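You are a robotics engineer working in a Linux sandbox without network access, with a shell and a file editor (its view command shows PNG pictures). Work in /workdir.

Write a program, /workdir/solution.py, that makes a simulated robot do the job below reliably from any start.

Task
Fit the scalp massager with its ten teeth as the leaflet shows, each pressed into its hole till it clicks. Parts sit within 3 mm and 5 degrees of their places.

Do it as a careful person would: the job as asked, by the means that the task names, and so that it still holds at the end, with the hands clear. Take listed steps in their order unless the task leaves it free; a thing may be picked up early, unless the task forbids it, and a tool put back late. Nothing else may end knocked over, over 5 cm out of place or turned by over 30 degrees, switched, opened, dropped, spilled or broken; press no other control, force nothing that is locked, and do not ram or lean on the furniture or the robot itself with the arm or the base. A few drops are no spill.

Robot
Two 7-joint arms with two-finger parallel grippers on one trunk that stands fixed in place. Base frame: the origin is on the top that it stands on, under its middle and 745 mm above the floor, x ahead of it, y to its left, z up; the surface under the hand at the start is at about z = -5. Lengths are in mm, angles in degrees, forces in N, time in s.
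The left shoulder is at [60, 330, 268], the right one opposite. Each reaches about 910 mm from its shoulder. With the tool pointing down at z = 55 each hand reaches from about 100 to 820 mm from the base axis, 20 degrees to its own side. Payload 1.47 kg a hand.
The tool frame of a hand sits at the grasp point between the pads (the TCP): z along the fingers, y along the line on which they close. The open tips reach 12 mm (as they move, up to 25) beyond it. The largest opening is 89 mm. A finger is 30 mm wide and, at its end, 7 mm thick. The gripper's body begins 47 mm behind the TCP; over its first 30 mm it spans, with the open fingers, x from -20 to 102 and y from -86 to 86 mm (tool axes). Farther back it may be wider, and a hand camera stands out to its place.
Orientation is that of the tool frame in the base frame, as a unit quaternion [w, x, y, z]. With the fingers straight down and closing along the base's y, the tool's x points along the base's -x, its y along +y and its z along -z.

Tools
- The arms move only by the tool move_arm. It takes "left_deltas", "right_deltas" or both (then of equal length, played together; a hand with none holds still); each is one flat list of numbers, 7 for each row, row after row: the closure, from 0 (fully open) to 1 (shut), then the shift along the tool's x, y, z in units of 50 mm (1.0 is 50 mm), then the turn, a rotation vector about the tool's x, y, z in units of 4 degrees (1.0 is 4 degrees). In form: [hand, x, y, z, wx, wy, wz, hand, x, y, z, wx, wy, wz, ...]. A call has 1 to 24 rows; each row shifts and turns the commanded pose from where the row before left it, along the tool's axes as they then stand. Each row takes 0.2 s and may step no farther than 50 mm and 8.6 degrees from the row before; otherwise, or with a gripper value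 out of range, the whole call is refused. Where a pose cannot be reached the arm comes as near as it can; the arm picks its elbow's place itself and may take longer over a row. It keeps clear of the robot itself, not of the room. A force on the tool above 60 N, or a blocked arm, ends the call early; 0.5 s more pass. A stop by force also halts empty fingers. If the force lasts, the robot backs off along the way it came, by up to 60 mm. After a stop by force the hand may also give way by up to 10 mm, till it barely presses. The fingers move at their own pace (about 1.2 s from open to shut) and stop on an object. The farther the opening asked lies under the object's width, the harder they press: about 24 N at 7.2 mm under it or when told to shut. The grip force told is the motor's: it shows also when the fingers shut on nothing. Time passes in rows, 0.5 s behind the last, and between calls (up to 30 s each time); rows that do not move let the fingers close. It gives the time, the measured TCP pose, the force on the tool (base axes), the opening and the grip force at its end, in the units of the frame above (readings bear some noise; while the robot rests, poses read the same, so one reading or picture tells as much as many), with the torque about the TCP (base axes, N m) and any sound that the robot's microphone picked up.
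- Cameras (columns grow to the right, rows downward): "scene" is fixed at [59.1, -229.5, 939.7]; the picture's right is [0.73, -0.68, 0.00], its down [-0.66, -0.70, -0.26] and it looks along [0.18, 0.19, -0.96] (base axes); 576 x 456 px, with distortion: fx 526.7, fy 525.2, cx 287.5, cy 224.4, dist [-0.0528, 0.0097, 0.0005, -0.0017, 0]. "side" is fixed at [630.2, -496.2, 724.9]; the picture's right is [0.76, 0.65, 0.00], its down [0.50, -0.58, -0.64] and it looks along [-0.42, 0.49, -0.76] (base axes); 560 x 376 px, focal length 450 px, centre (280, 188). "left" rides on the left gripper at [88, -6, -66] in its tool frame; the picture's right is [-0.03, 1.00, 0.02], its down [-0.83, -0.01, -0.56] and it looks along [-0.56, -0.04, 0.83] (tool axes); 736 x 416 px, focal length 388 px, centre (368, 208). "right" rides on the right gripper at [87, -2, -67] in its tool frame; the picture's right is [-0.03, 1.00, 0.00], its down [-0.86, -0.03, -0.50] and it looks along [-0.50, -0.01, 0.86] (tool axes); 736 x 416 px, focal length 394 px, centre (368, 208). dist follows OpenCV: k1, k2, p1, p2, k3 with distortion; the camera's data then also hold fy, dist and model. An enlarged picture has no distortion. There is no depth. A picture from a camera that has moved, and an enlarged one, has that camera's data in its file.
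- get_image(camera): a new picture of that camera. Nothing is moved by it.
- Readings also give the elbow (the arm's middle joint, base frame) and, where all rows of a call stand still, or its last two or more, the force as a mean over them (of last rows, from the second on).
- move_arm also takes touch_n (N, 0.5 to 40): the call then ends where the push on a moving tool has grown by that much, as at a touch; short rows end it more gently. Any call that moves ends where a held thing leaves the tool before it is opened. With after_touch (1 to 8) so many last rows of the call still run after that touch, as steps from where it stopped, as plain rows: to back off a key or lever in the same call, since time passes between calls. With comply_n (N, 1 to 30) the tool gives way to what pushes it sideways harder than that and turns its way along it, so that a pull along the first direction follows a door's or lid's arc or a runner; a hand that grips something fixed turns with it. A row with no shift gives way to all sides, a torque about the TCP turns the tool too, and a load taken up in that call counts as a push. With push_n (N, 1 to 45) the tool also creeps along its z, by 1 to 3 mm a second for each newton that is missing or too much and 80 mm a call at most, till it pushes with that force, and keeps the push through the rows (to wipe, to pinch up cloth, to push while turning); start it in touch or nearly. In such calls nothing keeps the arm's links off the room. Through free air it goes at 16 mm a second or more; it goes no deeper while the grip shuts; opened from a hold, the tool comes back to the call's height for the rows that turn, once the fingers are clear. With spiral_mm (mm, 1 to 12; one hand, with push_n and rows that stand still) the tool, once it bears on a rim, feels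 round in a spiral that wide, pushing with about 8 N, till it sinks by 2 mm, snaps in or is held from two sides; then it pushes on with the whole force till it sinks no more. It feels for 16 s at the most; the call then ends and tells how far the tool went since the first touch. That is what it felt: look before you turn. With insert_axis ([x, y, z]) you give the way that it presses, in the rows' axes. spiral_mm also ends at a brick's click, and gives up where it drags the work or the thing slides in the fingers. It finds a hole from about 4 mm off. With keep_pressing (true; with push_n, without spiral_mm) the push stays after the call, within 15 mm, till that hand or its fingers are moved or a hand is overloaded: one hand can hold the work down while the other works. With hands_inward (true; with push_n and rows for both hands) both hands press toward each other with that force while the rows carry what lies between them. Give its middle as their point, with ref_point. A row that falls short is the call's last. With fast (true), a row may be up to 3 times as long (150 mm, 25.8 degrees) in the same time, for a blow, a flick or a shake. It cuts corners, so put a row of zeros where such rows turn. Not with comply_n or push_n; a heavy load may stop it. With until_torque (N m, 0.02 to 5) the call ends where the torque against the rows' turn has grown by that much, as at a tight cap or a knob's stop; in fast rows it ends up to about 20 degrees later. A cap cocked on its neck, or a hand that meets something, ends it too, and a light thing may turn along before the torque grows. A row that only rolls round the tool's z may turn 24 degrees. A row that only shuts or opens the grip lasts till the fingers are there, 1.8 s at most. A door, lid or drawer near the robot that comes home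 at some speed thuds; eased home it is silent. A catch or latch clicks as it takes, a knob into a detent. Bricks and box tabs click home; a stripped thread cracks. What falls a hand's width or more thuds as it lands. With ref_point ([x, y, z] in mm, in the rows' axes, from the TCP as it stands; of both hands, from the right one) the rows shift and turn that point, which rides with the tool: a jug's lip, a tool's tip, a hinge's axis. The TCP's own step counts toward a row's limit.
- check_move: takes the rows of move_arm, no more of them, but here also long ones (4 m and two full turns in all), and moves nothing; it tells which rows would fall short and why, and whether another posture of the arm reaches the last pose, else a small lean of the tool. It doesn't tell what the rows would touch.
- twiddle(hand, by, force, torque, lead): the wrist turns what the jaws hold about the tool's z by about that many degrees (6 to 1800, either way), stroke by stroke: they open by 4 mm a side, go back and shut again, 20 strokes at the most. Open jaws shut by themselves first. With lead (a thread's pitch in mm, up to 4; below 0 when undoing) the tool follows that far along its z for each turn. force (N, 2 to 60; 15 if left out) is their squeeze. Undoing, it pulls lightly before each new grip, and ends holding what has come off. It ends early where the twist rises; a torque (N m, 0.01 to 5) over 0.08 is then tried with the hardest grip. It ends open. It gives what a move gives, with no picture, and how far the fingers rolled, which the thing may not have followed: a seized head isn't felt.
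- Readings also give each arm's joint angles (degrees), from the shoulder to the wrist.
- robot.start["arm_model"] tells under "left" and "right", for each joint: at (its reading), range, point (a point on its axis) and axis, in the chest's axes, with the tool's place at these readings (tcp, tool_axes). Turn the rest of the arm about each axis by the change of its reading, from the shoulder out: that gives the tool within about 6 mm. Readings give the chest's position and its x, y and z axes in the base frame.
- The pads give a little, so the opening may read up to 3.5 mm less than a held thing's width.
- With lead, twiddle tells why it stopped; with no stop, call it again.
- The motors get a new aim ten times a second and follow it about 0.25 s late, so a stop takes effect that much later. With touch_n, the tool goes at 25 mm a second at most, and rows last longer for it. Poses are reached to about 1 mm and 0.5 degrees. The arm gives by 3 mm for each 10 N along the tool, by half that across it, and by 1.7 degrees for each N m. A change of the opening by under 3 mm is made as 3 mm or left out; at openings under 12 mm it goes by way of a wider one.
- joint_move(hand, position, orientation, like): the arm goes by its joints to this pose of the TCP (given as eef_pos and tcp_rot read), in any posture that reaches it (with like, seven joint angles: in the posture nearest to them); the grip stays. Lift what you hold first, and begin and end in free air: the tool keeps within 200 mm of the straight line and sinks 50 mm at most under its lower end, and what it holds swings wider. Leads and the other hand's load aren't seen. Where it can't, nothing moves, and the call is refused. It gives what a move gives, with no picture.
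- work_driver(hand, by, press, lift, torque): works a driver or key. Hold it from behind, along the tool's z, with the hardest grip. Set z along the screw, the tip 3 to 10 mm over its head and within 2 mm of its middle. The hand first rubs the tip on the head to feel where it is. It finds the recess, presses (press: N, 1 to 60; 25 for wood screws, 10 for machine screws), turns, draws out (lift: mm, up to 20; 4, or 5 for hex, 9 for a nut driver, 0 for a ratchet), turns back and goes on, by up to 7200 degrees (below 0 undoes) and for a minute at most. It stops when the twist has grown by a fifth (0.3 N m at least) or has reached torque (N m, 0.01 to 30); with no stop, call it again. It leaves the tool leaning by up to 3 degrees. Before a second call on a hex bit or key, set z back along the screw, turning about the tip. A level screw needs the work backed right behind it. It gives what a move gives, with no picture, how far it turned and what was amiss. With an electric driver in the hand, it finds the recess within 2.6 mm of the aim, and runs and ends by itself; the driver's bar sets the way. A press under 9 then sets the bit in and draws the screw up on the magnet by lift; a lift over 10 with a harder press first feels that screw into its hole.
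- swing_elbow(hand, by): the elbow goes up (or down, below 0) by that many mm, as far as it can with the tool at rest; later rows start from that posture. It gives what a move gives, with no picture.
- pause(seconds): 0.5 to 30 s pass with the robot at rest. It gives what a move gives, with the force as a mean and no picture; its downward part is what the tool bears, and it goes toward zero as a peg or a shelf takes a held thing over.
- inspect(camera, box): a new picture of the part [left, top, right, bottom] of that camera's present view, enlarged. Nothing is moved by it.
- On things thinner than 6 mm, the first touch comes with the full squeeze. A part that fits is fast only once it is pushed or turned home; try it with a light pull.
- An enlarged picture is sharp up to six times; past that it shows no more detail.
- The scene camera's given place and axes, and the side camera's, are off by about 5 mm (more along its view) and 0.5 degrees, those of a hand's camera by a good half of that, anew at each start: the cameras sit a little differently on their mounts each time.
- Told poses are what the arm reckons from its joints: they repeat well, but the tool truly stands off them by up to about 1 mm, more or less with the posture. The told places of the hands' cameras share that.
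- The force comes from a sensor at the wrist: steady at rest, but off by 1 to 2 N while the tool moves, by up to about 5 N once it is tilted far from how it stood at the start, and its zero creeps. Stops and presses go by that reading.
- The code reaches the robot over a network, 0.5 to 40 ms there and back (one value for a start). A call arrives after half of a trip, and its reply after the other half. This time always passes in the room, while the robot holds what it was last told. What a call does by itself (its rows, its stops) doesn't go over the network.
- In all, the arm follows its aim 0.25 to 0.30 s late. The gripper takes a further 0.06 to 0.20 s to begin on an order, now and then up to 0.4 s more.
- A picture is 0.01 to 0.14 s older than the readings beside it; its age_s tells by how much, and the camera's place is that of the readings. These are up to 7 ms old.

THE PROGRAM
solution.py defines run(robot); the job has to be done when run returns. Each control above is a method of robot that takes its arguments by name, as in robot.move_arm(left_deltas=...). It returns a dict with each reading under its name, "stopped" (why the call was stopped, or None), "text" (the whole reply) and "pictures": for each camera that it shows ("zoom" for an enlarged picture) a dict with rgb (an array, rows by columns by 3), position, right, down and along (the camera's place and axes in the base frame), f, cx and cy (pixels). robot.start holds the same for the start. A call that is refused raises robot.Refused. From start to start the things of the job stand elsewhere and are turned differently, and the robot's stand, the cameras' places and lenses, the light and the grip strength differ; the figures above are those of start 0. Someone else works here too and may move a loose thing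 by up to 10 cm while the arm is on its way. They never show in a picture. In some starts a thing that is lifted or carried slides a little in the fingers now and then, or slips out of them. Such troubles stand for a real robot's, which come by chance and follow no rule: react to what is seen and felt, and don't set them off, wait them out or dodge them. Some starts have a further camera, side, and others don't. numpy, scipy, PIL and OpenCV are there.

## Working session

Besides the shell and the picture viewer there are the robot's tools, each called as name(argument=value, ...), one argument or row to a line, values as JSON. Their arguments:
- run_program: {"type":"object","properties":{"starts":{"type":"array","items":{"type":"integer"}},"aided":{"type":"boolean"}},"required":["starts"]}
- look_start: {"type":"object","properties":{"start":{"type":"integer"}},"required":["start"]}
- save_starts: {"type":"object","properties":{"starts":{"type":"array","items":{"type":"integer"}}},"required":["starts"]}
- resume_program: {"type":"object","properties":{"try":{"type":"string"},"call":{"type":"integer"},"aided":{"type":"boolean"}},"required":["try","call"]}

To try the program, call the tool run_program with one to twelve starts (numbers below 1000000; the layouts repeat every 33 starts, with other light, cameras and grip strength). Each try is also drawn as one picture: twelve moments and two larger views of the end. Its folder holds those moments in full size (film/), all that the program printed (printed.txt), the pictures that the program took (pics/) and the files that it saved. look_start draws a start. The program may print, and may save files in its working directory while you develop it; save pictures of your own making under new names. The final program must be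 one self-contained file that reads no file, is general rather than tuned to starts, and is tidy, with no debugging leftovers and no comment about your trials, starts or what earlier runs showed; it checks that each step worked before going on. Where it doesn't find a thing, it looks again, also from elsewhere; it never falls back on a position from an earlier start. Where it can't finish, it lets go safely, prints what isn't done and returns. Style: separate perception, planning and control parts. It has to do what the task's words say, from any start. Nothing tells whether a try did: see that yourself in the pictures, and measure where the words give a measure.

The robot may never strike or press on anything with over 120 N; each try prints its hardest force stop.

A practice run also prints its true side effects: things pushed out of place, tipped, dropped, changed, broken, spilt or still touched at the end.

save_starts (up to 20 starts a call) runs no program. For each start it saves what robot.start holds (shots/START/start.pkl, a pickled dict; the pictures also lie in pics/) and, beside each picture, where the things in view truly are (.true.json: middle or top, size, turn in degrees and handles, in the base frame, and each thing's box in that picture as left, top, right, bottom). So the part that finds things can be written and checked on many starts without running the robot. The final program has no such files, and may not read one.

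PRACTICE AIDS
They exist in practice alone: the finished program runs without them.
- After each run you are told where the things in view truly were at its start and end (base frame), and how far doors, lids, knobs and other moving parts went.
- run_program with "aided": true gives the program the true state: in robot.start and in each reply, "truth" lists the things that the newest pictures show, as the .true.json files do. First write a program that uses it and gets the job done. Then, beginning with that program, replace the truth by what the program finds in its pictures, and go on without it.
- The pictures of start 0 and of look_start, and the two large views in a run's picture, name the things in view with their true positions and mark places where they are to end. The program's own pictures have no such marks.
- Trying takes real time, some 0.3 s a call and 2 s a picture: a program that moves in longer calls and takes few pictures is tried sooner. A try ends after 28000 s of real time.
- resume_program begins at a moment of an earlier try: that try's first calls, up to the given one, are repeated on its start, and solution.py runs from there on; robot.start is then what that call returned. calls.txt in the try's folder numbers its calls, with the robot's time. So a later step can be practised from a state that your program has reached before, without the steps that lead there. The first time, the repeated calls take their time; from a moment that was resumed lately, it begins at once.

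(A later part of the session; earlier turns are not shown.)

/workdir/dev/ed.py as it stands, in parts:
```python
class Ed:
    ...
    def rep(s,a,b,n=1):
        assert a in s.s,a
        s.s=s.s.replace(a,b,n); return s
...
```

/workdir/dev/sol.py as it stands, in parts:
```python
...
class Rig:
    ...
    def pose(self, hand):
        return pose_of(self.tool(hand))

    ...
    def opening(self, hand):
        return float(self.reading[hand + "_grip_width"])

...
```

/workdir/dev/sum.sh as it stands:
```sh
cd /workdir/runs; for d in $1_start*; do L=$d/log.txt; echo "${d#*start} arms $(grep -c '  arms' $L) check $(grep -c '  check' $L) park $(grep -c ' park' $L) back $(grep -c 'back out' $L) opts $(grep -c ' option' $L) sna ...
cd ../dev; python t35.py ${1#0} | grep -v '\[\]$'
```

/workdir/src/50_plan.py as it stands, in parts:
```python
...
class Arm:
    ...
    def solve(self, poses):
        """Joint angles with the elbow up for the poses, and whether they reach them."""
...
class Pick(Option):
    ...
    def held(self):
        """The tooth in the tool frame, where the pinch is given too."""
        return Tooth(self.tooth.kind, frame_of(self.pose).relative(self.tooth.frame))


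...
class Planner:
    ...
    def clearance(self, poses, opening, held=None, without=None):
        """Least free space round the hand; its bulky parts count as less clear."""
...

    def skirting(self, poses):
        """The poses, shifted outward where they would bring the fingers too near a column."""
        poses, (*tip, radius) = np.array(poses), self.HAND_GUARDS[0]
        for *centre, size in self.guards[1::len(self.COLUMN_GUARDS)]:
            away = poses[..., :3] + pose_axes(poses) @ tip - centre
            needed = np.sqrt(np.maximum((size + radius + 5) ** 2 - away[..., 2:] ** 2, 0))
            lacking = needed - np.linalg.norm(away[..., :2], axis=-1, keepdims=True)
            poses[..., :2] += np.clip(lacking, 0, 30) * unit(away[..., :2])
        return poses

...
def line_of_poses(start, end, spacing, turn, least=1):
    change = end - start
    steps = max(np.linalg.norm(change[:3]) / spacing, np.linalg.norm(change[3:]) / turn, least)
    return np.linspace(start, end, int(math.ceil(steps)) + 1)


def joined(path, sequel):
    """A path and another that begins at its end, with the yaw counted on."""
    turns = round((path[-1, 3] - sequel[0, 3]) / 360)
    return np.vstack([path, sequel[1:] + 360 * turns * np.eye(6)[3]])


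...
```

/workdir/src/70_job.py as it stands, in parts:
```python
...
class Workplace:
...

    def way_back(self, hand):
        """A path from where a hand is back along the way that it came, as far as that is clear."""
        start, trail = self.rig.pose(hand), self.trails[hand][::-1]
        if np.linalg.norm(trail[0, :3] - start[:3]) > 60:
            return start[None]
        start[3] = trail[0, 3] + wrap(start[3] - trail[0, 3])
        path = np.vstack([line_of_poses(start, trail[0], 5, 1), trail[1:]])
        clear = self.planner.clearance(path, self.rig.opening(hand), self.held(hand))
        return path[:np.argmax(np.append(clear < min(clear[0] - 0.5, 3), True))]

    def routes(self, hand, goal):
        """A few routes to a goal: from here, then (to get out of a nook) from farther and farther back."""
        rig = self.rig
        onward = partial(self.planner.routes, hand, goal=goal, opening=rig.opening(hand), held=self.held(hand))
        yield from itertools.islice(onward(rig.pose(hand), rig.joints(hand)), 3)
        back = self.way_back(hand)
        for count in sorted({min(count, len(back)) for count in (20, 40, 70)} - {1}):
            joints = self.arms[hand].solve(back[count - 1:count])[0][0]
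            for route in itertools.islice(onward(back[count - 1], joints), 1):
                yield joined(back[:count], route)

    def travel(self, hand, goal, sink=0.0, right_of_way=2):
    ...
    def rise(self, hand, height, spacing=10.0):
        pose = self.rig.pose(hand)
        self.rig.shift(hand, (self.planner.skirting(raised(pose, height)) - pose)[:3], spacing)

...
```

```bash
cd /workdir/dev; cat > e1.py <<'E'
from ed import Ed
with Ed('50_plan.py') as e:
    e.rep('''    def skirting(self, poses):
''','''    def skirting(self, poses, margin=5.0):
''')
    e.rep("(size + radius + 5) ** 2","(size + radius + margin) ** 2")
with Ed('70_job.py') as e:
    e.rep('''    def way_back(self, hand):
        """A path from where a hand is back along the way that it came, as far as that is clear."""
''','''    def clear_part(self, hand, path):
        """A path from where a hand is, as far as it is clear."""
        clear = self.planner.clearance(path, self.rig.opening(hand), self.held(hand))
        return path[:np.argmax(np.append(clear < min(clear[0] - 0.5, 3), True))]

    def way_out(self, hand):
        """A path that takes a hand farther from a column, where the robot may not let it rise."""
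        start = self.rig.pose(hand)
        goal = self.planner.skirting(start, 18)
        return start[None] if np.allclose(goal, start) else self.clear_part(hand, line_of_poses(start, goal, 2, 1))

    def way_back(self, hand):
        """A path from where a hand is back along the way that it came."""
''')
    e.rep('''        path = np.vstack([line_of_poses(start, trail[0], 5, 1), trail[1:]])
        clear = self.planner.clearance(path, self.rig.opening(hand), self.held(hand))
        return path[:np.argmax(np.append(clear < min(clear[0] - 0.5, 3), True))]

    def routes''','''        return self.clear_part(hand, np.vstack([line_of_poses(start, trail[0], 5, 1), trail[1:]]))

    def routes''')
    e.rep('''        """A few routes to a goal: from here, then (to get out of a nook) from farther and farther back."""
''','''        """A few routes to a goal: direct ones, then those that first lead out of a nook."""
''')
    e.rep('''        for count in sorted({min(count, len(back)) for count in (20, 40, 70)} - {1}):
            joints = self.arms[hand].solve(back[count - 1:count])[0][0]
            for route in itertools.islice(onward(back[count - 1], joints), 1):
                yield joined(back[:count], route)
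''','''        counts = sorted({min(count, len(back)) for count in (20, 40, 70)})
        for lead in [self.way_out(hand)] + [back[:count] for count in counts]:
            joints = self.arms[hand].solve(lead[-1:])[0][0]
            for route in itertools.islice(onward(lead[-1], joints), 1) if len(lead) > 1 else ():
                yield joined(lead, route)
''')
E
python e1.py; sh build.sh; cat sim.py | head -80; cat simall.sh
```

```text
"""Offline: the job's motions with perfect perception and no physics."""
from off import *
from collections import Counter
class SimRig(Rig):
    def put(s,hand,J,frame=None):
        r=s.reading=dict(s.reading); r[hand+'_joint angles']=J[-1]; s.track[hand].append(J)
        if frame is not None:
            x,y,z,w=Rotation.from_matrix(frame.axes).as_quat(); r[hand+'_eef_pos']=frame.origin; r[hand+'_tcp_rot']=[w,x,y,z]
    def play(s,hand,rows,**o):
        f=s.tool(hand); path=[pose_of(f)]
        for r in rows:
            g=f.carry(Frame(r[1:4]*50,rotation(r[4:]*4)))
            for u in (1/3,2/3,1): path.append(pose_of(f.carry(Frame(u*r[1:4]*50,rotation(u*r[4:]*4)))))
            f=g
        s.put(hand,s.arms[hand].track(s.joints(hand),np.array(path+path[-1:])),f); s.reading['time']+=0.2*len(rows)+0.5
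    def in_reach(s,hand,path):
        o=HANDS[hand=='left']; a=s.arms[hand].skeleton(s.arms[hand].solve(path[::3])[0]).reshape(-1,3); b=s.arms[o].skeleton(s.joints(o)[None])[0]
        ok=cdist(a,b).min()>117; s.C['meet']+=not ok; return ok
    def take_posture(s,hand,joints): s.put(hand,np.linspace(s.joints(hand),joints,8))
    def raise_elbow(s,hand,by):
        J=s.joints(hand); J=J+0.7*(s.arms[hand].solve(s.pose(hand)[None])[0][0]-J); s.put(hand,s.arms[hand].track(J,np.tile(s.pose(hand),(4,1)))[-1:])
    def feel_down(s,hand,goal,expected,force,spacing=1.0):
        s.lower(hand,np.r_[goal[:2],goal[2]+4.3],force,spacing); return True
    def set_opening(s,hand,opening): s.reading=dict(s.reading); s.reading[hand+'_grip_width']=opening
class SimJob(Job):
    def __init__(s,n,flip=0):
        sc,P,st=scene_of(n)
        class R: start=st
        super().__init__(R); s.rig.__class__=SimRig; s.rig.arms=s.arms; s.rig.track={h:[] for h in HANDS}; s.C=s.rig.C=Counter()
        rng=np.random.default_rng(n+flip)
        sc.loose=[sc.lying(t.kind,t.middle,bearing(t.frame.axis)+180*rng.integers(2)) for t in sc.loose]
        s.scene,s.planner=sc,Planner(s.arms,sc)
        def note(*a):
            s.C[a[0].strip()]+=1
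            if V: print(*[sol._fmt(x) for x in a])
        sol.note=note; sol.dump=lambda sc:''; sol.print=lambda *a:(s.C.update([a[0].split(': ')[-1][:40]]),V and print(*a))
    def survey(s):
        m=s.scene.massager.frame; h=s.aim(m.origin,270,8); assert h
        u=[]
        for _ in range(2): s.aim(m.out([-46,0,0]),180,20,[h],u); u.append(s.rig.camera(h).origin)
        for r in s.scene.racks: s.C['norack']+=not s.aim(r.frame.origin,260,28)
        s.C['nolook']+=not s.aim(s.scene.racks[0].frame.origin,330,8)
    def search(s,kind,hole): pass
    def refind(s,h): pass
    def sight_holder(s,*a): return True
    def sight_loose(s,o): s.scene.loose.remove(o.tooth)
    def measure_load(s): pass
    def confirm_loose_tooth(s,hand,g): s.scene.loose.append(g)
    def grip(s,pick,width): s.rig.set_opening(pick.hand,width); s.load=Load(pick,pick.held,width); return True
    def push(s,*a): s.rig.clicks+=1
    def fit(s,kind,hole):
        if not any(t.kind==kind for t in s.scene.loose+[t for r in s.scene.racks for t in r.teeth()]): s.scene.massager.filled[hole]=kind; s.clicked.add(hole); s.C['unseen']+=1; return
        super().fit(kind,hole)
    def reach_any(s,*a):
        if time.process_time()-s.t0>240: raise SystemExit
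        return super().reach_any(*a)
V=os.environ.get('V')
def sim(n):
    j=SimJob(n); j.t0=time.process_time(); sol.SETBACKS_PER_TOOTH=3
    try: j.work()
    except (Setback,SystemExit) as e: print('  FAIL',e)
    L=j.arms['right'].skeleton(np.vstack([j.rig.joints('right')[None]]+j.rig.track['right']))
    X=j.scene.work.into(np.concatenate([elbow_housing(L),L[:,8:]],1))[...,0].max(); sx=j.scene.work.into(j.arms['right'].shoulder)[0]
    print(n,'L%d'%(n%33),'done',len(j.clicked),'sh',round(sx),'X',round(X),'+%d'%(X-sx),'t%d'%j.rig.reading['time'],'cpu%d'%(time.process_time()-j.t0),
          ' '.join('%s=%d'%x for x in j.C.items() if x[1] and x[0] not in ('depth','top','touch','posture','elbow')),flush=True)
if __name__=='__main__':
    for n in map(int,sys.argv[1:]):
        try: sim(n)
        except Exception as e:
            import traceback; print(n,'ERR',traceback.format_exc()[-400:])
cd /workdir/dev; export OMP_NUM_THREADS=1 OPENBLAS_NUM_THREADS=1
out=$1; shift; rm -rf /tmp/simcopy; mkdir /tmp/simcopy; cp sol.py sim.py truth.py /tmp/simcopy; sed "s#sys.path.insert(0,'/workdir/dev')#pass#" off.py > /tmp/simcopy/off.py; cd /tmp/simcopy
echo "$@" | xargs -n1 -P2 python sim.py > /workdir/dev/$out 2>&1
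```

run_program(
  starts=[248,83,116,149],
)

```text
start 248: the program ran to its end; ended at 790 s after 474 calls; force stops 0; side effects: none; picture: runs/037_start248/film.png
truly, at the start (base frame, mm): long wooden tooth middle [173.0, -108.0, 30.0], turned 43.0 degrees; medium wooden tooth middle [174.0, 322.0, 26.0], turned -21.0 degrees; short wooden tooth middle [270.0, 335.0, -1.0], turned 81.0 degrees; medium wooden tooth middle [188.0, 279.0, 26.0], turned 8.0 degrees; long wooden tooth middle [219.0, 312.0, 30.0], turned -138.0 degrees; long wooden tooth middle [234.0, 269.0, 30.0], turned -57.0 degrees; medium wooden tooth middle [143.0, -143.0, 26.0], turned -90.0 degrees; short wooden tooth middle [152.0, 340.0, -1.0], turned 170.0 degrees; medium wooden tooth middle [127.0, -100.0, 26.0], turned -118.0 degrees; long wooden tooth middle [265.0, 302.0, 30.0], turned 117.0 degrees; leaflet middle [410.0, -7.0, 135.0], turned -93.0 degrees; wooden massager back middle [172.0, 64.0, 6.0], turned -101.0 degrees; muslin middle [306.0, 570.0, 15.0], its own corners [[370.0, 499.0, -6.0], [372.0, 614.0, -5.0], [269.0, 632.0, -6.0], [244.0, 456.0, -6.0]], 21% lying open; green rubber mat middle [172.0, 63.0, -4.0], turned -101.0 degrees; tooth rack middle [124.0, -119.0, 3.0], turned -100.0 degrees; tooth rack middle [215.0, 293.0, 3.0], turned -102.0 degrees
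truly, at the end (base frame, mm): long wooden tooth middle [172.0, -108.0, 30.0], turned 43.0 degrees; medium wooden tooth middle [80.0, -92.0, 26.0], turned 45.0 degrees; short wooden tooth middle [191.0, 102.0, 24.0], turned -26.0 degrees; medium wooden tooth middle [97.0, -134.0, 26.0], turned 146.0 degrees; long wooden tooth middle [269.0, 115.0, -1.0], turned -14.0 degrees; long wooden tooth middle [265.0, 275.0, 30.0], turned -57.0 degrees; medium wooden tooth middle [143.0, -142.0, 26.0], turned -90.0 degrees; short wooden tooth middle [140.0, 300.0, -1.0], turned 162.0 degrees; medium wooden tooth middle [127.0, -100.0, 26.0], turned -118.0 degrees; long wooden tooth middle [297.0, 309.0, 30.0], turned 117.0 degrees; tooth rack middle [246.0, 299.0, 3.0], turned -102.0 degrees; wooden massager back middle [172.0, 64.0, 6.0], turned -101.0 degrees; green rubber mat middle [172.0, 63.0, -4.0], turned -101.0 degrees; leaflet middle [410.0, -7.0, 135.0], turned -93.0 degrees; muslin middle [306.0, 570.0, 15.0], its own corners [[370.0, 499.0, -6.0], [372.0, 614.0, -5.0], [269.0, 632.0, -6.0], [244.0, 456.0, -6.0]], 21% lying open; tooth rack middle [123.0, -119.0, 3.0], turned -100.0 degrees
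At hole 3 of the near row: the left arm fell short of its goal.
At hole 3 of the near row: the right arm was stopped on its way (stopped in row 4 (right hand): the arm was blocked (upper arm on something 
At hole 3 of the near row: no short tooth is in reach.
Giving up: hole 3 of the near row could not be fitted.

start 83: the program ran to its end; ended at 1455 s after 884 calls; force stops 0; side effects: none; picture: runs/037_start83/film.png
truly, at the start (base frame, mm): long wooden tooth middle [173.0, -108.0, 30.0], turned 43.0 degrees; medium wooden tooth middle [174.0, 322.0, 26.0], turned -21.0 degrees; short wooden tooth middle [273.0, 341.0, -1.0], turned 58.0 degrees; medium wooden tooth middle [188.0, 279.0, 26.0], turned 8.0 degrees; long wooden tooth middle [219.0, 312.0, 30.0], turned -138.0 degrees; long wooden tooth middle [234.0, 269.0, 30.0], turned -57.0 degrees; medium wooden tooth middle [143.0, -143.0, 26.0], turned -90.0 degrees; short wooden tooth middle [150.0, 342.0, -1.0], turned 168.0 degrees; medium wooden tooth middle [127.0, -100.0, 26.0], turned -118.0 degrees; long wooden tooth middle [265.0, 302.0, 30.0], turned 117.0 degrees; leaflet middle [410.0, -7.0, 135.0], turned -93.0 degrees; small steel beaker middle [255.0, 734.0, 19.0], turned -123.0 degrees; muslin middle [306.0, 570.0, 15.0], its own corners [[370.0, 499.0, -6.0], [372.0, 614.0, -5.0], [269.0, 632.0, -6.0], [244.0, 456.0, -6.0]], 21% lying open; orange rice basket middle [130.0, 727.0, 13.0], turned -68.0 degrees; teal soaking cup middle [231.0, 845.0, 17.0], turned -45.0 degrees; yellow coarse sieve middle [94.0, 812.0, 7.0], turned -97.0 degrees
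truly, at the end (base frame, mm): long wooden tooth middle [185.0, 64.0, 32.0], turned -107.0 degrees; medium wooden tooth middle [177.0, 132.0, 28.0], turned -76.0 degrees; short wooden tooth middle [194.0, 100.0, 24.0], turned 122.0 degrees; medium wooden tooth middle [168.0, 97.0, 28.0], turned -1.0 degrees; long wooden tooth middle [203.0, 136.0, 32.0], turned -104.0 degrees; long wooden tooth middle [164.0, 79.0, 32.0], turned -176.0 degrees; medium wooden tooth middle [189.0, 82.0, 28.0], turned 120.0 degrees; short wooden tooth middle [172.0, 115.0, 24.0], turned -131.0 degrees; medium wooden tooth middle [198.0, 118.0, 28.0], turned 107.0 degrees; long wooden tooth middle [181.0, 150.0, 32.0], turned 14.0 degrees; wooden massager back middle [172.0, 64.0, 6.0], turned -104.0 degrees; green rubber mat middle [172.0, 63.0, -4.0], turned -101.0 degrees; leaflet middle [410.0, -7.0, 135.0], turned -93.0 degrees; tooth rack middle [123.0, -118.0, 3.0], turned -100.0 degrees; tooth rack middle [243.0, 299.0, 3.0], turned -102.0 degrees; yellow coarse sieve middle [94.0, 812.0, 7.0], turned -97.0 degrees
At hole 3 of the near row: the fingers did not get the loose tooth.
At hole 3 of the near row: the right arm fell short of its goal.
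All ten teeth have clicked home.

start 116: the program ran to its end; ended at 1260 s after 745 calls; force stops 0; side effects: none; picture: runs/037_start116/film.png
truly, at the start (base frame, mm): long wooden tooth middle [173.0, -108.0, 30.0], turned 43.0 degrees; medium wooden tooth middle [174.0, 322.0, 26.0], turned -21.0 degrees; short wooden tooth middle [272.0, 333.0, -1.0], turned 68.0 degrees; medium wooden tooth middle [188.0, 279.0, 26.0], turned 8.0 degrees; long wooden tooth middle [219.0, 312.0, 30.0], turned -138.0 degrees; long wooden tooth middle [234.0, 269.0, 30.0], turned -57.0 degrees; medium wooden tooth middle [143.0, -143.0, 26.0], turned -90.0 degrees; short wooden tooth middle [153.0, 341.0, -1.0], turned 171.0 degrees; medium wooden tooth middle [127.0, -100.0, 26.0], turned -118.0 degrees; long wooden tooth middle [265.0, 302.0, 30.0], turned 117.0 degrees; leaflet middle [410.0, -7.0, 135.0], turned -93.0 degrees; tooth rack middle [215.0, 293.0, 3.0], turned -102.0 degrees; muslin middle [306.0, 570.0, 15.0], its own corners [[370.0, 499.0, -6.0], [372.0, 614.0, -5.0], [269.0, 632.0, -6.0], [244.0, 456.0, -6.0]], 21% lying open; wooden massager back middle [172.0, 64.0, 6.0], turned -101.0 degrees; green rubber mat middle [172.0, 63.0, -4.0], turned -101.0 degrees; tooth rack middle [124.0, -119.0, 3.0], turned -100.0 degrees
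truly, at the end (base frame, mm): long wooden tooth middle [207.0, 129.0, 32.0], turned -119.0 degrees; medium wooden tooth middle [181.0, 125.0, 28.0], turned -73.0 degrees; short wooden tooth middle [199.0, 93.0, 24.0], turned 4.0 degrees; medium wooden tooth middle [173.0, 89.0, 28.0], turned -76.0 degrees; long wooden tooth middle [169.0, 71.0, 32.0], turned 119.0 degrees; long wooden tooth middle [185.0, 143.0, 32.0], turned 180.0 degrees; medium wooden tooth middle [195.0, 75.0, 28.0], turned 123.0 degrees; short wooden tooth middle [177.0, 107.0, 24.0], turned 123.0 degrees; medium wooden tooth middle [203.0, 111.0, 28.0], turned 94.0 degrees; long wooden tooth middle [191.0, 57.0, 32.0], turned 18.0 degrees; wooden massager back middle [178.0, 56.0, 6.0], turned -102.0 degrees; green rubber mat middle [172.0, 63.0, -4.0], turned -101.0 degrees; leaflet middle [410.0, -7.0, 135.0], turned -93.0 degrees; tooth rack middle [124.0, -119.0, 3.0], turned -100.0 degrees; tooth rack middle [246.0, 298.0, 3.0], turned -103.0 degrees; muslin middle [306.0, 570.0, 15.0], its own corners [[370.0, 499.0, -6.0], [372.0, 614.0, -5.0], [269.0, 632.0, -6.0], [244.0, 456.0, -6.0]], 21% lying open
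At hole 3 of the near row: the left arm fell short of its goal.
All ten teeth have clicked home.

start 149: the program ran to its end; ended at 917 s after 519 calls; force stops 0; side effects: none; picture: runs/037_start149/film.png
truly, at the start (base frame, mm): long wooden tooth middle [173.0, -108.0, 30.0], turned 43.0 degrees; medium wooden tooth middle [174.0, 322.0, 26.0], turned -21.0 degrees; short wooden tooth middle [270.0, 330.0, -1.0], turned -121.0 degrees; medium wooden tooth middle [188.0, 279.0, 26.0], turned 8.0 degrees; long wooden tooth middle [219.0, 312.0, 30.0], turned -138.0 degrees; long wooden tooth middle [234.0, 269.0, 30.0], turned -57.0 degrees; medium wooden tooth middle [143.0, -143.0, 26.0], turned -90.0 degrees; short wooden tooth middle [151.0, 349.0, -1.0], turned 179.0 degrees; medium wooden tooth middle [127.0, -100.0, 26.0], turned -118.0 degrees; long wooden tooth middle [265.0, 302.0, 30.0], turned 117.0 degrees; leaflet middle [410.0, -7.0, 135.0], turned -93.0 degrees; tooth rack middle [215.0, 293.0, 3.0], turned -102.0 degrees; wooden massager back middle [172.0, 64.0, 6.0], turned -101.0 degrees; green rubber mat middle [172.0, 63.0, -4.0], turned -101.0 degrees; tooth rack middle [124.0, -119.0, 3.0], turned -100.0 degrees; muslin middle [306.0, 570.0, 15.0], its own corners [[370.0, 499.0, -6.0], [372.0, 614.0, -5.0], [269.0, 632.0, -6.0], [244.0, 456.0, -6.0]], 21% lying open
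truly, at the end (base frame, mm): long wooden tooth middle [173.0, -108.0, 30.0], turned 43.0 degrees; medium wooden tooth middle [82.0, -92.0, 26.0], turned 46.0 degrees; short wooden tooth middle [192.0, 101.0, 24.0], turned -54.0 degrees; medium wooden tooth middle [219.0, 285.0, 26.0], turned 6.0 degrees; long wooden tooth middle [251.0, 317.0, 30.0], turned -139.0 degrees; long wooden tooth middle [264.0, 274.0, 30.0], turned -59.0 degrees; medium wooden tooth middle [143.0, -142.0, 26.0], turned -91.0 degrees; short wooden tooth middle [163.0, 350.0, -1.0], turned -14.0 degrees; medium wooden tooth middle [127.0, -100.0, 26.0], turned -118.0 degrees; long wooden tooth middle [297.0, 307.0, 30.0], turned 117.0 degrees; tooth rack middle [124.0, -119.0, 3.0], turned -100.0 degrees; tooth rack middle [246.0, 298.0, 3.0], turned -103.0 degrees; green rubber mat middle [172.0, 63.0, -4.0], turned -101.0 degrees; wooden massager back middle [172.0, 64.0, 6.0], turned -101.0 degrees; muslin middle [306.0, 570.0, 15.0], its own corners [[370.0, 499.0, -6.0], [372.0, 614.0, -5.0], [269.0, 632.0, -6.0], [244.0, 456.0, -6.0]], 21% lying open; leaflet middle [410.0, -7.0, 135.0], turned -93.0 degrees
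At hole 3 of the near row: the fingers did not get the loose tooth.
At hole 3 of the near row: the left arm fell short of its goal.
At hole 3 of the near row: the left arm was stopped on its way (stopped in row 2 (left hand): the arm was blocked (arm near the robot's body
Giving up: hole 3 of the near row could not be fitted.
```

```bash
cd /workdir/runs/037_start248; sh ../../dev/sum.sh 037; grep -v "  arms\|^#[0-9]* park\|check \|posture\|  F \|sight\|held\|felt" log.txt | cut -c1-330 | sed -n '36,140p'
```

```text
116 arms 6 check 40 park 28 back 0 opts 62 snaps 10 setbacks 2 cpu 223.4 | #745 !! All ten teeth have clicked home. | 
149 arms 0 check 40 park 8 back 0 opts 48 snaps 1 setbacks 4 cpu 249.6 | #518 !! Not done: short tooth in hole 3 of the nea | 
248 arms 1 check 60 park 17 back 0 opts 46 snaps 1 setbacks 10 cpu 203.9 | #474 !! Not done: short tooth in hole 3 of the nea | 
83 arms 2 check 53 park 28 back 0 opts 76 snaps 10 setbacks 6 cpu 267.5 | #879 !! All ten teeth have clicked home. | 
037_start248 [(368, 'the right upper arm leant on something, up to 126 N'), (369, 'the right upper arm leant on something, up to 15 N'), (371, 'the right upper arm leant on something, up to 5 N')]
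037_start83 [(388, 'the right upper arm leant on something, up to 27 N')]
#91 touch 0.353 [0.1 0.2 1.1]
#93 grip 9.1 9.8 [-0.2 0.3 0.2] [-0.203 0.574 1.6]
#94 option Option left 0.93 [208.5 87.4 44.0 139.2 20.3 23.6] None  
#104 depth 7.4 [0.542 -0.302]
#106 option Option right 0.605 [191.0 101.4 66.5 300.0 0 0] 0  
#120 top True [0.573 -0.139 2.7]
#125   heard snap
#127 option Drag left 15.3 [270.1 302.4 65.9 180.0 0 12.0] 24.0 [0 0 21.8] True
#146 grip 9.1 9.8 [-0.1 0.8 0.1] [0.054 0.197 -0.335]
#147 dragged [31.7 6.6 0] [-0.1 0.4 0.7]
#150 option Nudge left 13.2 [159.3 352.3 22.4 -15.4 -50.1 13.8] 0  
#157 option Nudge left 13.2 [159.3 352.3 22.4 164.6 -50.1 13.8] 0  
#163 option Nudge left 13.6 [166.3 345.8 22.4 -37.4 -41.3 31.6] 0  
#169 lying [[152.0 340.3 -2.0] -105.5 0.804 119]
#170 !! At hole 3 of the near row: the left arm fell short of its goal.
#170 option Option right 1.3 [222.2 248.1 215.0 300.0 26.0 15.0] None  
#179 fingers right 0.919 [-1.3 -1.2 8.0]
#179 candidate short 0.986 [151.3 341.9 -2.8] 75.0
#179 candidate short 0.508 [146.3 330.7 -2.8] 52.5
#179 candidate short 0.47 [156.3 353.2 -2.8] 52.5
#180 confirm [[151.4 342.1 -2.8] -105.0 0.937 150]
#180 option Nudge left 13.4 [159.3 351.3 22.4 165.0 -50.2 13.5] 0  
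#187 lying [[151.1 340.2 -2.7] -105.3 0.775 131]
#191 touch 1.1 [-0.2 0.8 -1]
#193 nudged -1.2 [15.6 -4.4 0.003] [15.5 -4.1 0] [-0.2 0.7 -1.3]
#197 confirm [[155.6 338.7 -2.7] -106.0 0.809 116]
#197 option Nudge left 11.3 [167.5 346.6 22.5 164.0 -50.0 14.4] 0  
#203 lying [[156.4 338.7 -2.4] -105.7 0.788 132]
#206 touch -0.993 [0 1 -1]
#208 nudged -1.2 [7.5 -1.02 -0.893] [7.7 -2.2 0] [-0.1 1.3 2.9]
#212 confirm [[158.2 338.2 -2.1] -105.5 0.803 131]
#212 option Pick left 10.1 [162.1 350.0 22.5 67.5 -37.0 15.3] 17.0 [-12.1 0 21.8] False
#219 option Nudge left 18.5 [166.3 347.3 23.1 304.5 -29.5 42.8] 0  
#224 lying [[158.7 338.4 -1.6] -106.1 0.842 109]
#227 touch 0.014 [0.2 0.4 -1]
#229 nudged -1.2 [-10.6 3.4 -0.586] [-11.6 3.2 0] [1 0.9 3.0]
#233 confirm [[154.0 339.4 -2.3] -106.9 0.808 107]
#233 option Nudge left 11.5 [164.1 347.8 22.9 -16.9 -49.7 15.1] 0  
#236 lying [[153.7 339.8 -1.7] -107.1 0.862 132]
#239 touch -0.629 [-0.1 0.5 -1.1]
#241 nudged -1.2 [11.4 -3.4 -1.6] [11.5 -3.5 0] [-0.3 0.6 -1.2]
#245 confirm [[159.2 337.9 -2.8] -107.9 0.795 133]
#245 option Pick left 9.3 [163.0 349.7 21.9 72.1 -38.1 12.3] 17.0 [-12.1 0 21.8] False
#252 option Nudge left 18.5 [167.7 346.6 22.4 302.1 -27.6 44.1] 0  
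#255 lying [[159.0 338.0 -2.1] -108.3 0.793 109]
#258 touch 0.539 [0.3 0.7 -0.4]
#260 nudged -1.2 [-10.6 3.8 -0.061] [-11.4 3.7 0] [0 0.7 3.4]
#264 confirm [[153.9 339.7 -2.3] -108.9 0.819 107]
#264 option Nudge left 11.4 [164.3 347.7 22.9 -18.9 -49.2 16.8] 0  
#267 lying [[153.6 340.0 -1.7] -109.0 0.863 130]
#270 touch -1.3 [0 0.1 -1.3]
#272 nudged -1.2 [11.3 -4.5 -2.1] [11.4 -3.9 0] [-0.8 0.4 1.6]
#276 confirm [[158.8 337.8 -2.8] -109.9 0.797 133]
#276 option Pick left 9.5 [163.1 349.5 21.9 70.1 -37.6 13.6] 17.0 [-12.1 0 21.8] False
#283 option Nudge left 18.6 [166.3 348.5 22.4 300.1 -26.1 45.0] 0  
#286 lying [[158.4 338.2 -2.2] -110.2 0.792 108]
#289 touch 0.655 [0.2 0.2 -0.6]
#291 nudged -1.2 [-7.3 3.0 0.255] [-7.5 2.7 0] [0.3 -0.2 3.2]
#295 confirm [[150.7 340.5 -2.5] -109.6 0.791 108]
#295 option Nudge left 12.3 [159.2 349.1 22.7 -19.6 -49.0 17.5] 0  
#302 option Nudge left 12.3 [159.2 349.1 22.7 160.4 -49.0 17.5] 0  
#309 option Pick right 17.4 [208.2 325.3 58.3 150.0 6.0 10.4] 24.0 [0 0 21.8] True
#323 grip 9.1 9.8 [0.1 -0.2 0.6] [-0 0.577 -0.824]
#324 option Option right 1.07 [83.8 -90.4 59.4 214.8 -6.9 9.8] None  
#334 depth 8.1 [-0.89 -0.389]
#336 option Nudge left 13.3 [159.2 339.5 25.5 -59.6 -19.7 33.6] 0  
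#342 option Pick right 17.0 [220.8 282.2 57.9 315.0 8.5 8.5] 24.0 [0 0 21.8] True
#356 grip 9.1 9.8 [-0.2 0 0.8] [-0.563 0.799 -0.427]
#357 option Option right 2.5 [99.1 -133.1 59.9 35.0 -6.6 9.9] None  
#357 option Option right 2.7 [94.1 -132.4 59.9 125.0 -9.9 -6.6] None  
#368   stopped stopped in row 4 (right hand): the arm was blocked (upper arm on something outside); the commanded pose is now the measured one
#369 !! At hole 3 of the near row: the right arm was stopped on its way (stopped in row 4 (right hand): the arm was blocked (upper arm on something outside); the commanded pose is now the measured one).
#369 option Option right 2.6 [95.8 -131.7 59.9 95.0 -11.9 -0.773] None  
#378 depth 8.2 [0.232 0.333]
#380 option Pick left 17.0 [259.3 318.2 64.1 180.0 0 24.0] 24.0 [0 0 21.8] True
#389 grip 9.1 9.8 [0 -0.1 -0.3] [-0.225 -0.18 -0.608]
#390 option Option left 3.8 [262.5 86.0 23.0 255.0 46.1 -12.3] None  
#409 confirm [[269.6 114.4 -3.1] -105.1 0.846 212]
#409 option Nudge right 16.7 [171.3 373.2 16.7 -109.6 10.1 28.3] 0  
#416 lying [[149.6 340.8 -2.4] -109.1 0.913 54]
#419 touch 0.548 [-0.5 0.6 1.7]
#421 nudged 1.2 [-0.321 -64.3 2.0] [0.417 -65.0 0] [-0.5 0.2 0.8]
#425 confirm [[151.1 275.5 -2.8] -116.3 0.217 100]
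#425 option Option left 1.3 [178.7 300.9 222.3 300.0 26.0 15.0] None  
#431 candidate short 0.98 [141.0 301.3 4.9] 67.5
#431 candidate short 0.518 [145.7 311.8 -2.8] 82.5
#431 candidate short 0.471 [136.1 290.3 4.9] 52.5
#432 confirm [[141.3 301.5 4.9] -111.6 0.558 150]
#433 confirm [[144.0 312.7 -2.8] -106.5 0.268 149]
#434 confirm [[137.5 291.2 4.9] -111.6 0.273 149]
#434 option Option left 1.6 [174.9 344.1 168.9 195.0 -3.9 14.5] None  
#442 option Option left 1.5 [176.0 291.6 217.5 120.0 13.0 7.5] None  
#445 option Option left 2.1 [180.4 387.0 217.5 240.0 -13.0 7.5] None  
#448 stray short [150.7 340.5 17.3] 
#448    guess [140.0 302.1 -5.7] 69.5 -0.193 0.266 [0.22 0.538 0.367] [14 13 11]
#448    guess [141.5 300.1 -0.205] -108.8 0.14 0.463 [0.61 0.496 0.493] [36 34 26]
#448    guess [140.8 300.0 -2.1] 66.4 -0.035 0.412 [0.641 0.514 0.482] [16 16 13]
#448    guess [140.1 299.9 -3.6] -112.1 -0.045 0.547 [0.93 0.542 0.707] [17 18 12]
#448    guess [140.4 300.0 -1.02] 70.3 -0.024 0.395 [0.659 0.477 0.493] [14 13 12]
#448    guess [140.5 299.7 -2.3] -110.3 0.045 0.58 [0.955 0.514 0.78] [19 15 13]
#448    guess [140.7 299.9 -2.2] 65.9 -0.022 0.382 [0.6 0.48 0.451] [16 15 12]
#448    guess [140.1 300.0 -3.5] -112.3 -0.044 0.548 [0.927 0.547 0.703] [17 16 12]
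#448    guess [140.8 300.4 0.054] -111.4 0.174 0.476 [0.56 0.511 0.577] [39 36 27]
#448    guess [141.7 300.2 -0.423] 67.8 -0.169 0.413 [0.45 0.61 0.357] [34 34 26]
#448    guess [140.0 300.0 -3.5] -112.5 -0.042 0.545 [0.925 0.538 0.704] [17 16 12]
```

```bash
cd /workdir/runs/037_start149; grep -v "  arms\|^#[0-9]* park\|check \|posture\|  F \|sight\|held\|felt" log.txt | cut -c1-330 | sed -n '36,140p'
```

```text
#82 grip 8.8 9.6 [-0.8 0.5 0.7] [-0.469 -0.019 -0.94]
#83 option Option left 0.601 [208.4 86.0 48.5 139.6 20.1 24.0] None  
#93 depth 8.0 [0.418 -0.042]
#95 option Option right 0.595 [191.9 100.7 66.8 300.0 0 0] 0  
#107 top True [0.075 0.378 0.086]
#110   heard snap
#112 option Drag left 15.3 [269.7 302.0 67.4 180.0 0 12.0] 24.0 [0 0 21.8] True
#131 grip 9.2 9.6 [0 0 0.4] [0.228 0.301 -0.495]
#132 dragged [32.3 5.3 -0.4] [-0.1 0 0.5]
#135 option Nudge left 11.7 [154.0 354.5 24.8 177.9 -52.0 1.9] 0  
#144 lying [[152.4 344.3 -0.322] -92.0 0.569 135]
#147 touch -1.3 [0.4 -0.8 0.6]
#149 nudged -1.2 [22.2 -1.04 -2.9] [22.0 -0.81 0] [0.2 -1.1 -0.2]
#153 confirm [[167.0 342.4 -0.36] 89.5 0.263 160]
#153 option Option left 1.2 [172.8 391.7 239.5 75.0 -14.5 3.9] None  
#157 candidate short 0.949 [153.9 349.9 -0.321] 82.5
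#157 candidate short 0.531 [155.1 337.4 -0.321] 105.0
#157 candidate short 0.456 [315.1 534.9 -0.321] 7.5
#157 candidate short 0.427 [157.6 361.1 -0.321] 60.0
#157 candidate short 0.382 [316.4 583.6 -0.321] 105.0
#158 confirm [[154.5 348.8 -0.275] -92.9 0.808 152]
#158 option Nudge left 11.8 [164.7 356.5 24.8 -24.9 -47.2 21.9] 0  
#166 lying [[153.1 350.3 0.132] -93.2 0.851 114]
#169 touch -2.5 [0.3 -1.2 0]
#171 nudged -1.2 [16.0 -0.97 -3.2] [16.0 -0.799 0] [-0.1 -1.8 1.4]
#175 confirm [[157.7 350.5 -0.087] -94.4 0.862 108]
#175 option Nudge left 10.1 [165.7 360.9 25.0 -4.4 -51.8 4.0] 0  
#182 lying [[157.2 349.5 0.233] -94.4 0.891 129]
#185 touch -1.9 [0.4 -1.1 0]
#187 nudged -1.2 [11.6 -1.4 -3.3] [12.0 -0.925 0] [0.2 -1.2 -0.4]
#191 confirm [[158.6 349.4 0.053] -94.5 0.829 129]
#191 option Pick left 10.1 [160.1 361.5 24.8 78.5 -39.2 8.0] 17.0 [-12.1 0 21.9] False
#198 option Nudge left 10.6 [167.1 350.7 28.0 -44.5 -27.8 27.4] 0  
#202 lying [[159.6 350.6 0.233] -94.6 0.898 114]
#205 touch -3.2 [-0.2 -1.1 1]
#207 nudged -1.2 [15.8 -1.19 -3.2] [15.9 -1.3 0] [-0.4 -1.6 4.5]
#211 confirm [[169.6 348.9 0.334] -97.5 0.807 116]
#211 option Pick left 7.3 [170.2 353.2 23.6 82.5 -49.6 6.5] 24.0 [-12.7 0 21.2] False
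#218 lying [[170.4 347.1 0.517] -97.2 0.922 149]
#222 touch 2.9 [0.3 -0.9 0.4]
#224 grip 0 9.6 [-0.2 -1 6.0] [-0.374 0.474 5.9]
#226 !! At hole 3 of the near row: the fingers did not get the loose tooth.
#226 option Option left 0.75 [191.0 397.0 239.5 75.0 -14.5 3.9] None  
#230 fingers left 0.81 [3.1 -2.1 -5.8]
#230 candidate short 0.989 [170.9 346.4 -0.321] 82.5
#230 candidate short 0.518 [167.1 335.1 -0.321] 60.0
#230 candidate short 0.463 [313.4 533.9 -0.321] 7.5
#230 candidate short 0.458 [173.4 358.9 -0.321] 60.0
#230 candidate short 0.404 [314.6 582.6 -0.321] 105.0
#231 confirm [[171.0 347.4 -0.143] -97.2 0.861 152]
#231 option Pick left 7.5 [171.5 351.7 23.2 82.8 -49.6 6.3] 24.0 [-12.7 0 21.2] False
#236 elbow left -51.0 45.2
#237 lying [[170.6 347.1 0.137] -97.2 0.925 149]
#238 !! At hole 3 of the near row: the left arm fell short of its goal.
#238 option Option left 0.761 [192.3 395.5 239.5 75.0 -14.5 3.9] None  
#243 fingers left 0.813 [3.0 -2.1 -5.6]
#243 candidate short 0.991 [171.0 346.1 -0.321] 82.5
#243 candidate short 0.511 [167.2 334.9 -0.321] 60.0
#243 candidate short 0.469 [313.5 533.6 -0.321] 7.5
#243 candidate short 0.455 [173.5 358.6 -0.321] 60.0
#243 candidate short 0.419 [313.5 583.6 -0.321] 112.5
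#244 confirm [[171.1 347.0 -0.16] -97.2 0.877 152]
#244 option Pick left 7.5 [171.6 351.4 23.1 82.8 -49.6 6.3] 24.0 [-12.7 0 21.2] False
#253 lying [[170.3 347.4 0.153] -97.3 0.906 149]
#254 !! At hole 3 of the near row: the left arm fell short of its goal.
#254 option Option left 0.735 [192.5 395.1 239.5 75.0 -14.5 3.9] None  
#258 fingers left 0.802 [3.1 -2.1 -5.8]
#258 candidate short 0.996 [171.1 347.0 -0.321] 82.5
#258 candidate short 0.532 [167.3 335.8 -0.321] 60.0
#258 candidate short 0.486 [314.8 534.5 -0.321] 7.5
#258 candidate short 0.455 [313.6 583.3 -0.321] 112.5
#258 candidate short 0.443 [173.6 359.5 -0.321] 60.0
#259 confirm [[171.0 347.2 -0.155] -97.2 0.868 152]
#259 option Nudge left 10.6 [173.8 358.6 25.0 150.8 -45.4 25.4] 0  
#263 lying [[171.4 347.5 -0.376] -97.2 0.857 143]
#266 touch -0.548 [0.2 -1.3 0.3]
#268 nudged -1.2 [-15.9 2.6 -1.7] [-15.9 2.0 0] [0.2 -1.1 -0.1]
#272 confirm [[163.6 348.9 -0.415] -98.4 0.829 143]
#272 option Pick left 8.5 [165.1 355.3 24.1 74.6 -38.6 10.6] 24.0 [-12.1 0 21.8] False
#278 lying [[162.5 348.8 -0.043] -98.3 0.886 148]
#279   stopped stopped in row 2 (left hand): the arm was blocked (arm near the robot's body); the commanded pose is now the measured one
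#280 !! At hole 3 of the near row: the left arm was stopped on its way (stopped in row 2 (left hand): the arm was blocked (arm near the robot's body); the commanded pose is now the measured one).
#280 option Option left 0.805 [184.9 397.0 239.5 75.0 -14.5 3.9] None  
#284 fingers left 0.812 [3.1 -2.1 -5.7]
#284 candidate short 1 [163.6 347.7 -0.321] 82.5
#284 candidate short 0.549 [159.8 336.4 -0.321] 60.0
#284 candidate short 0.482 [166.1 360.2 -0.321] 60.0
#284 candidate short 0.47 [313.6 533.9 -0.321] 7.5
#284 candidate short 0.379 [314.8 582.7 -0.321] 105.0
#285 confirm [[163.2 348.8 -0.165] -98.3 0.871 153]
#285 option Pick left 8.8 [164.4 364.3 23.4 88.7 -50.0 1.09] 24.0 [-12.7 0 21.2] False
#292 option Pick left 8.6 [164.7 355.2 24.4 74.7 -38.6 10.5] 24.0 [-12.1 0 21.8] False
#298 option Pick left 8.4 [164.9 360.9 24.5 81.7 -39.6 5.7] 24.0 [-12.1 0 21.8] False
#304 option Pick left 8.8 [165.5 360.8 24.5 74.7 -38.6 10.5] 24.0 [-12.1 0 21.8] False
#310 option Pick left 9.5 [164.4 364.4 23.4 88.7 -50.0 1.09] 17.0 [-12.7 0 21.3] False
#317 option Nudge left 18.1 [175.3 353.0 25.0 311.7 -34.6 38.8] 0  
#324 lying [[162.2 350.8 0.126] -98.5 0.878 106]
#327 touch -3.2 [0.3 -1.4 0.9]
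#329 nudged -1.2 [-6.8 1.3 -1.8] [-23.8 3.4 0] [0.8 -1.6 5.1]
#333 confirm [[156.7 351.3 0.076] -98.0 0.855 102]
#333 option Nudge left 10.2 [169.4 357.0 25.2 150.0 -45.0 26.0] 0  
#337 lying [[158.2 349.3 -0.053] -97.7 0.849 146]
#340 touch -3.2 [0.2 -1.4 0.7]
#342 nudged -1.2 [11.6 -1.9 -3.1] [11.9 -1.7 0] [0.2 -1.6 3.8]
#346 confirm [[163.1 348.7 -0.398] -99.5 0.847 145]
```

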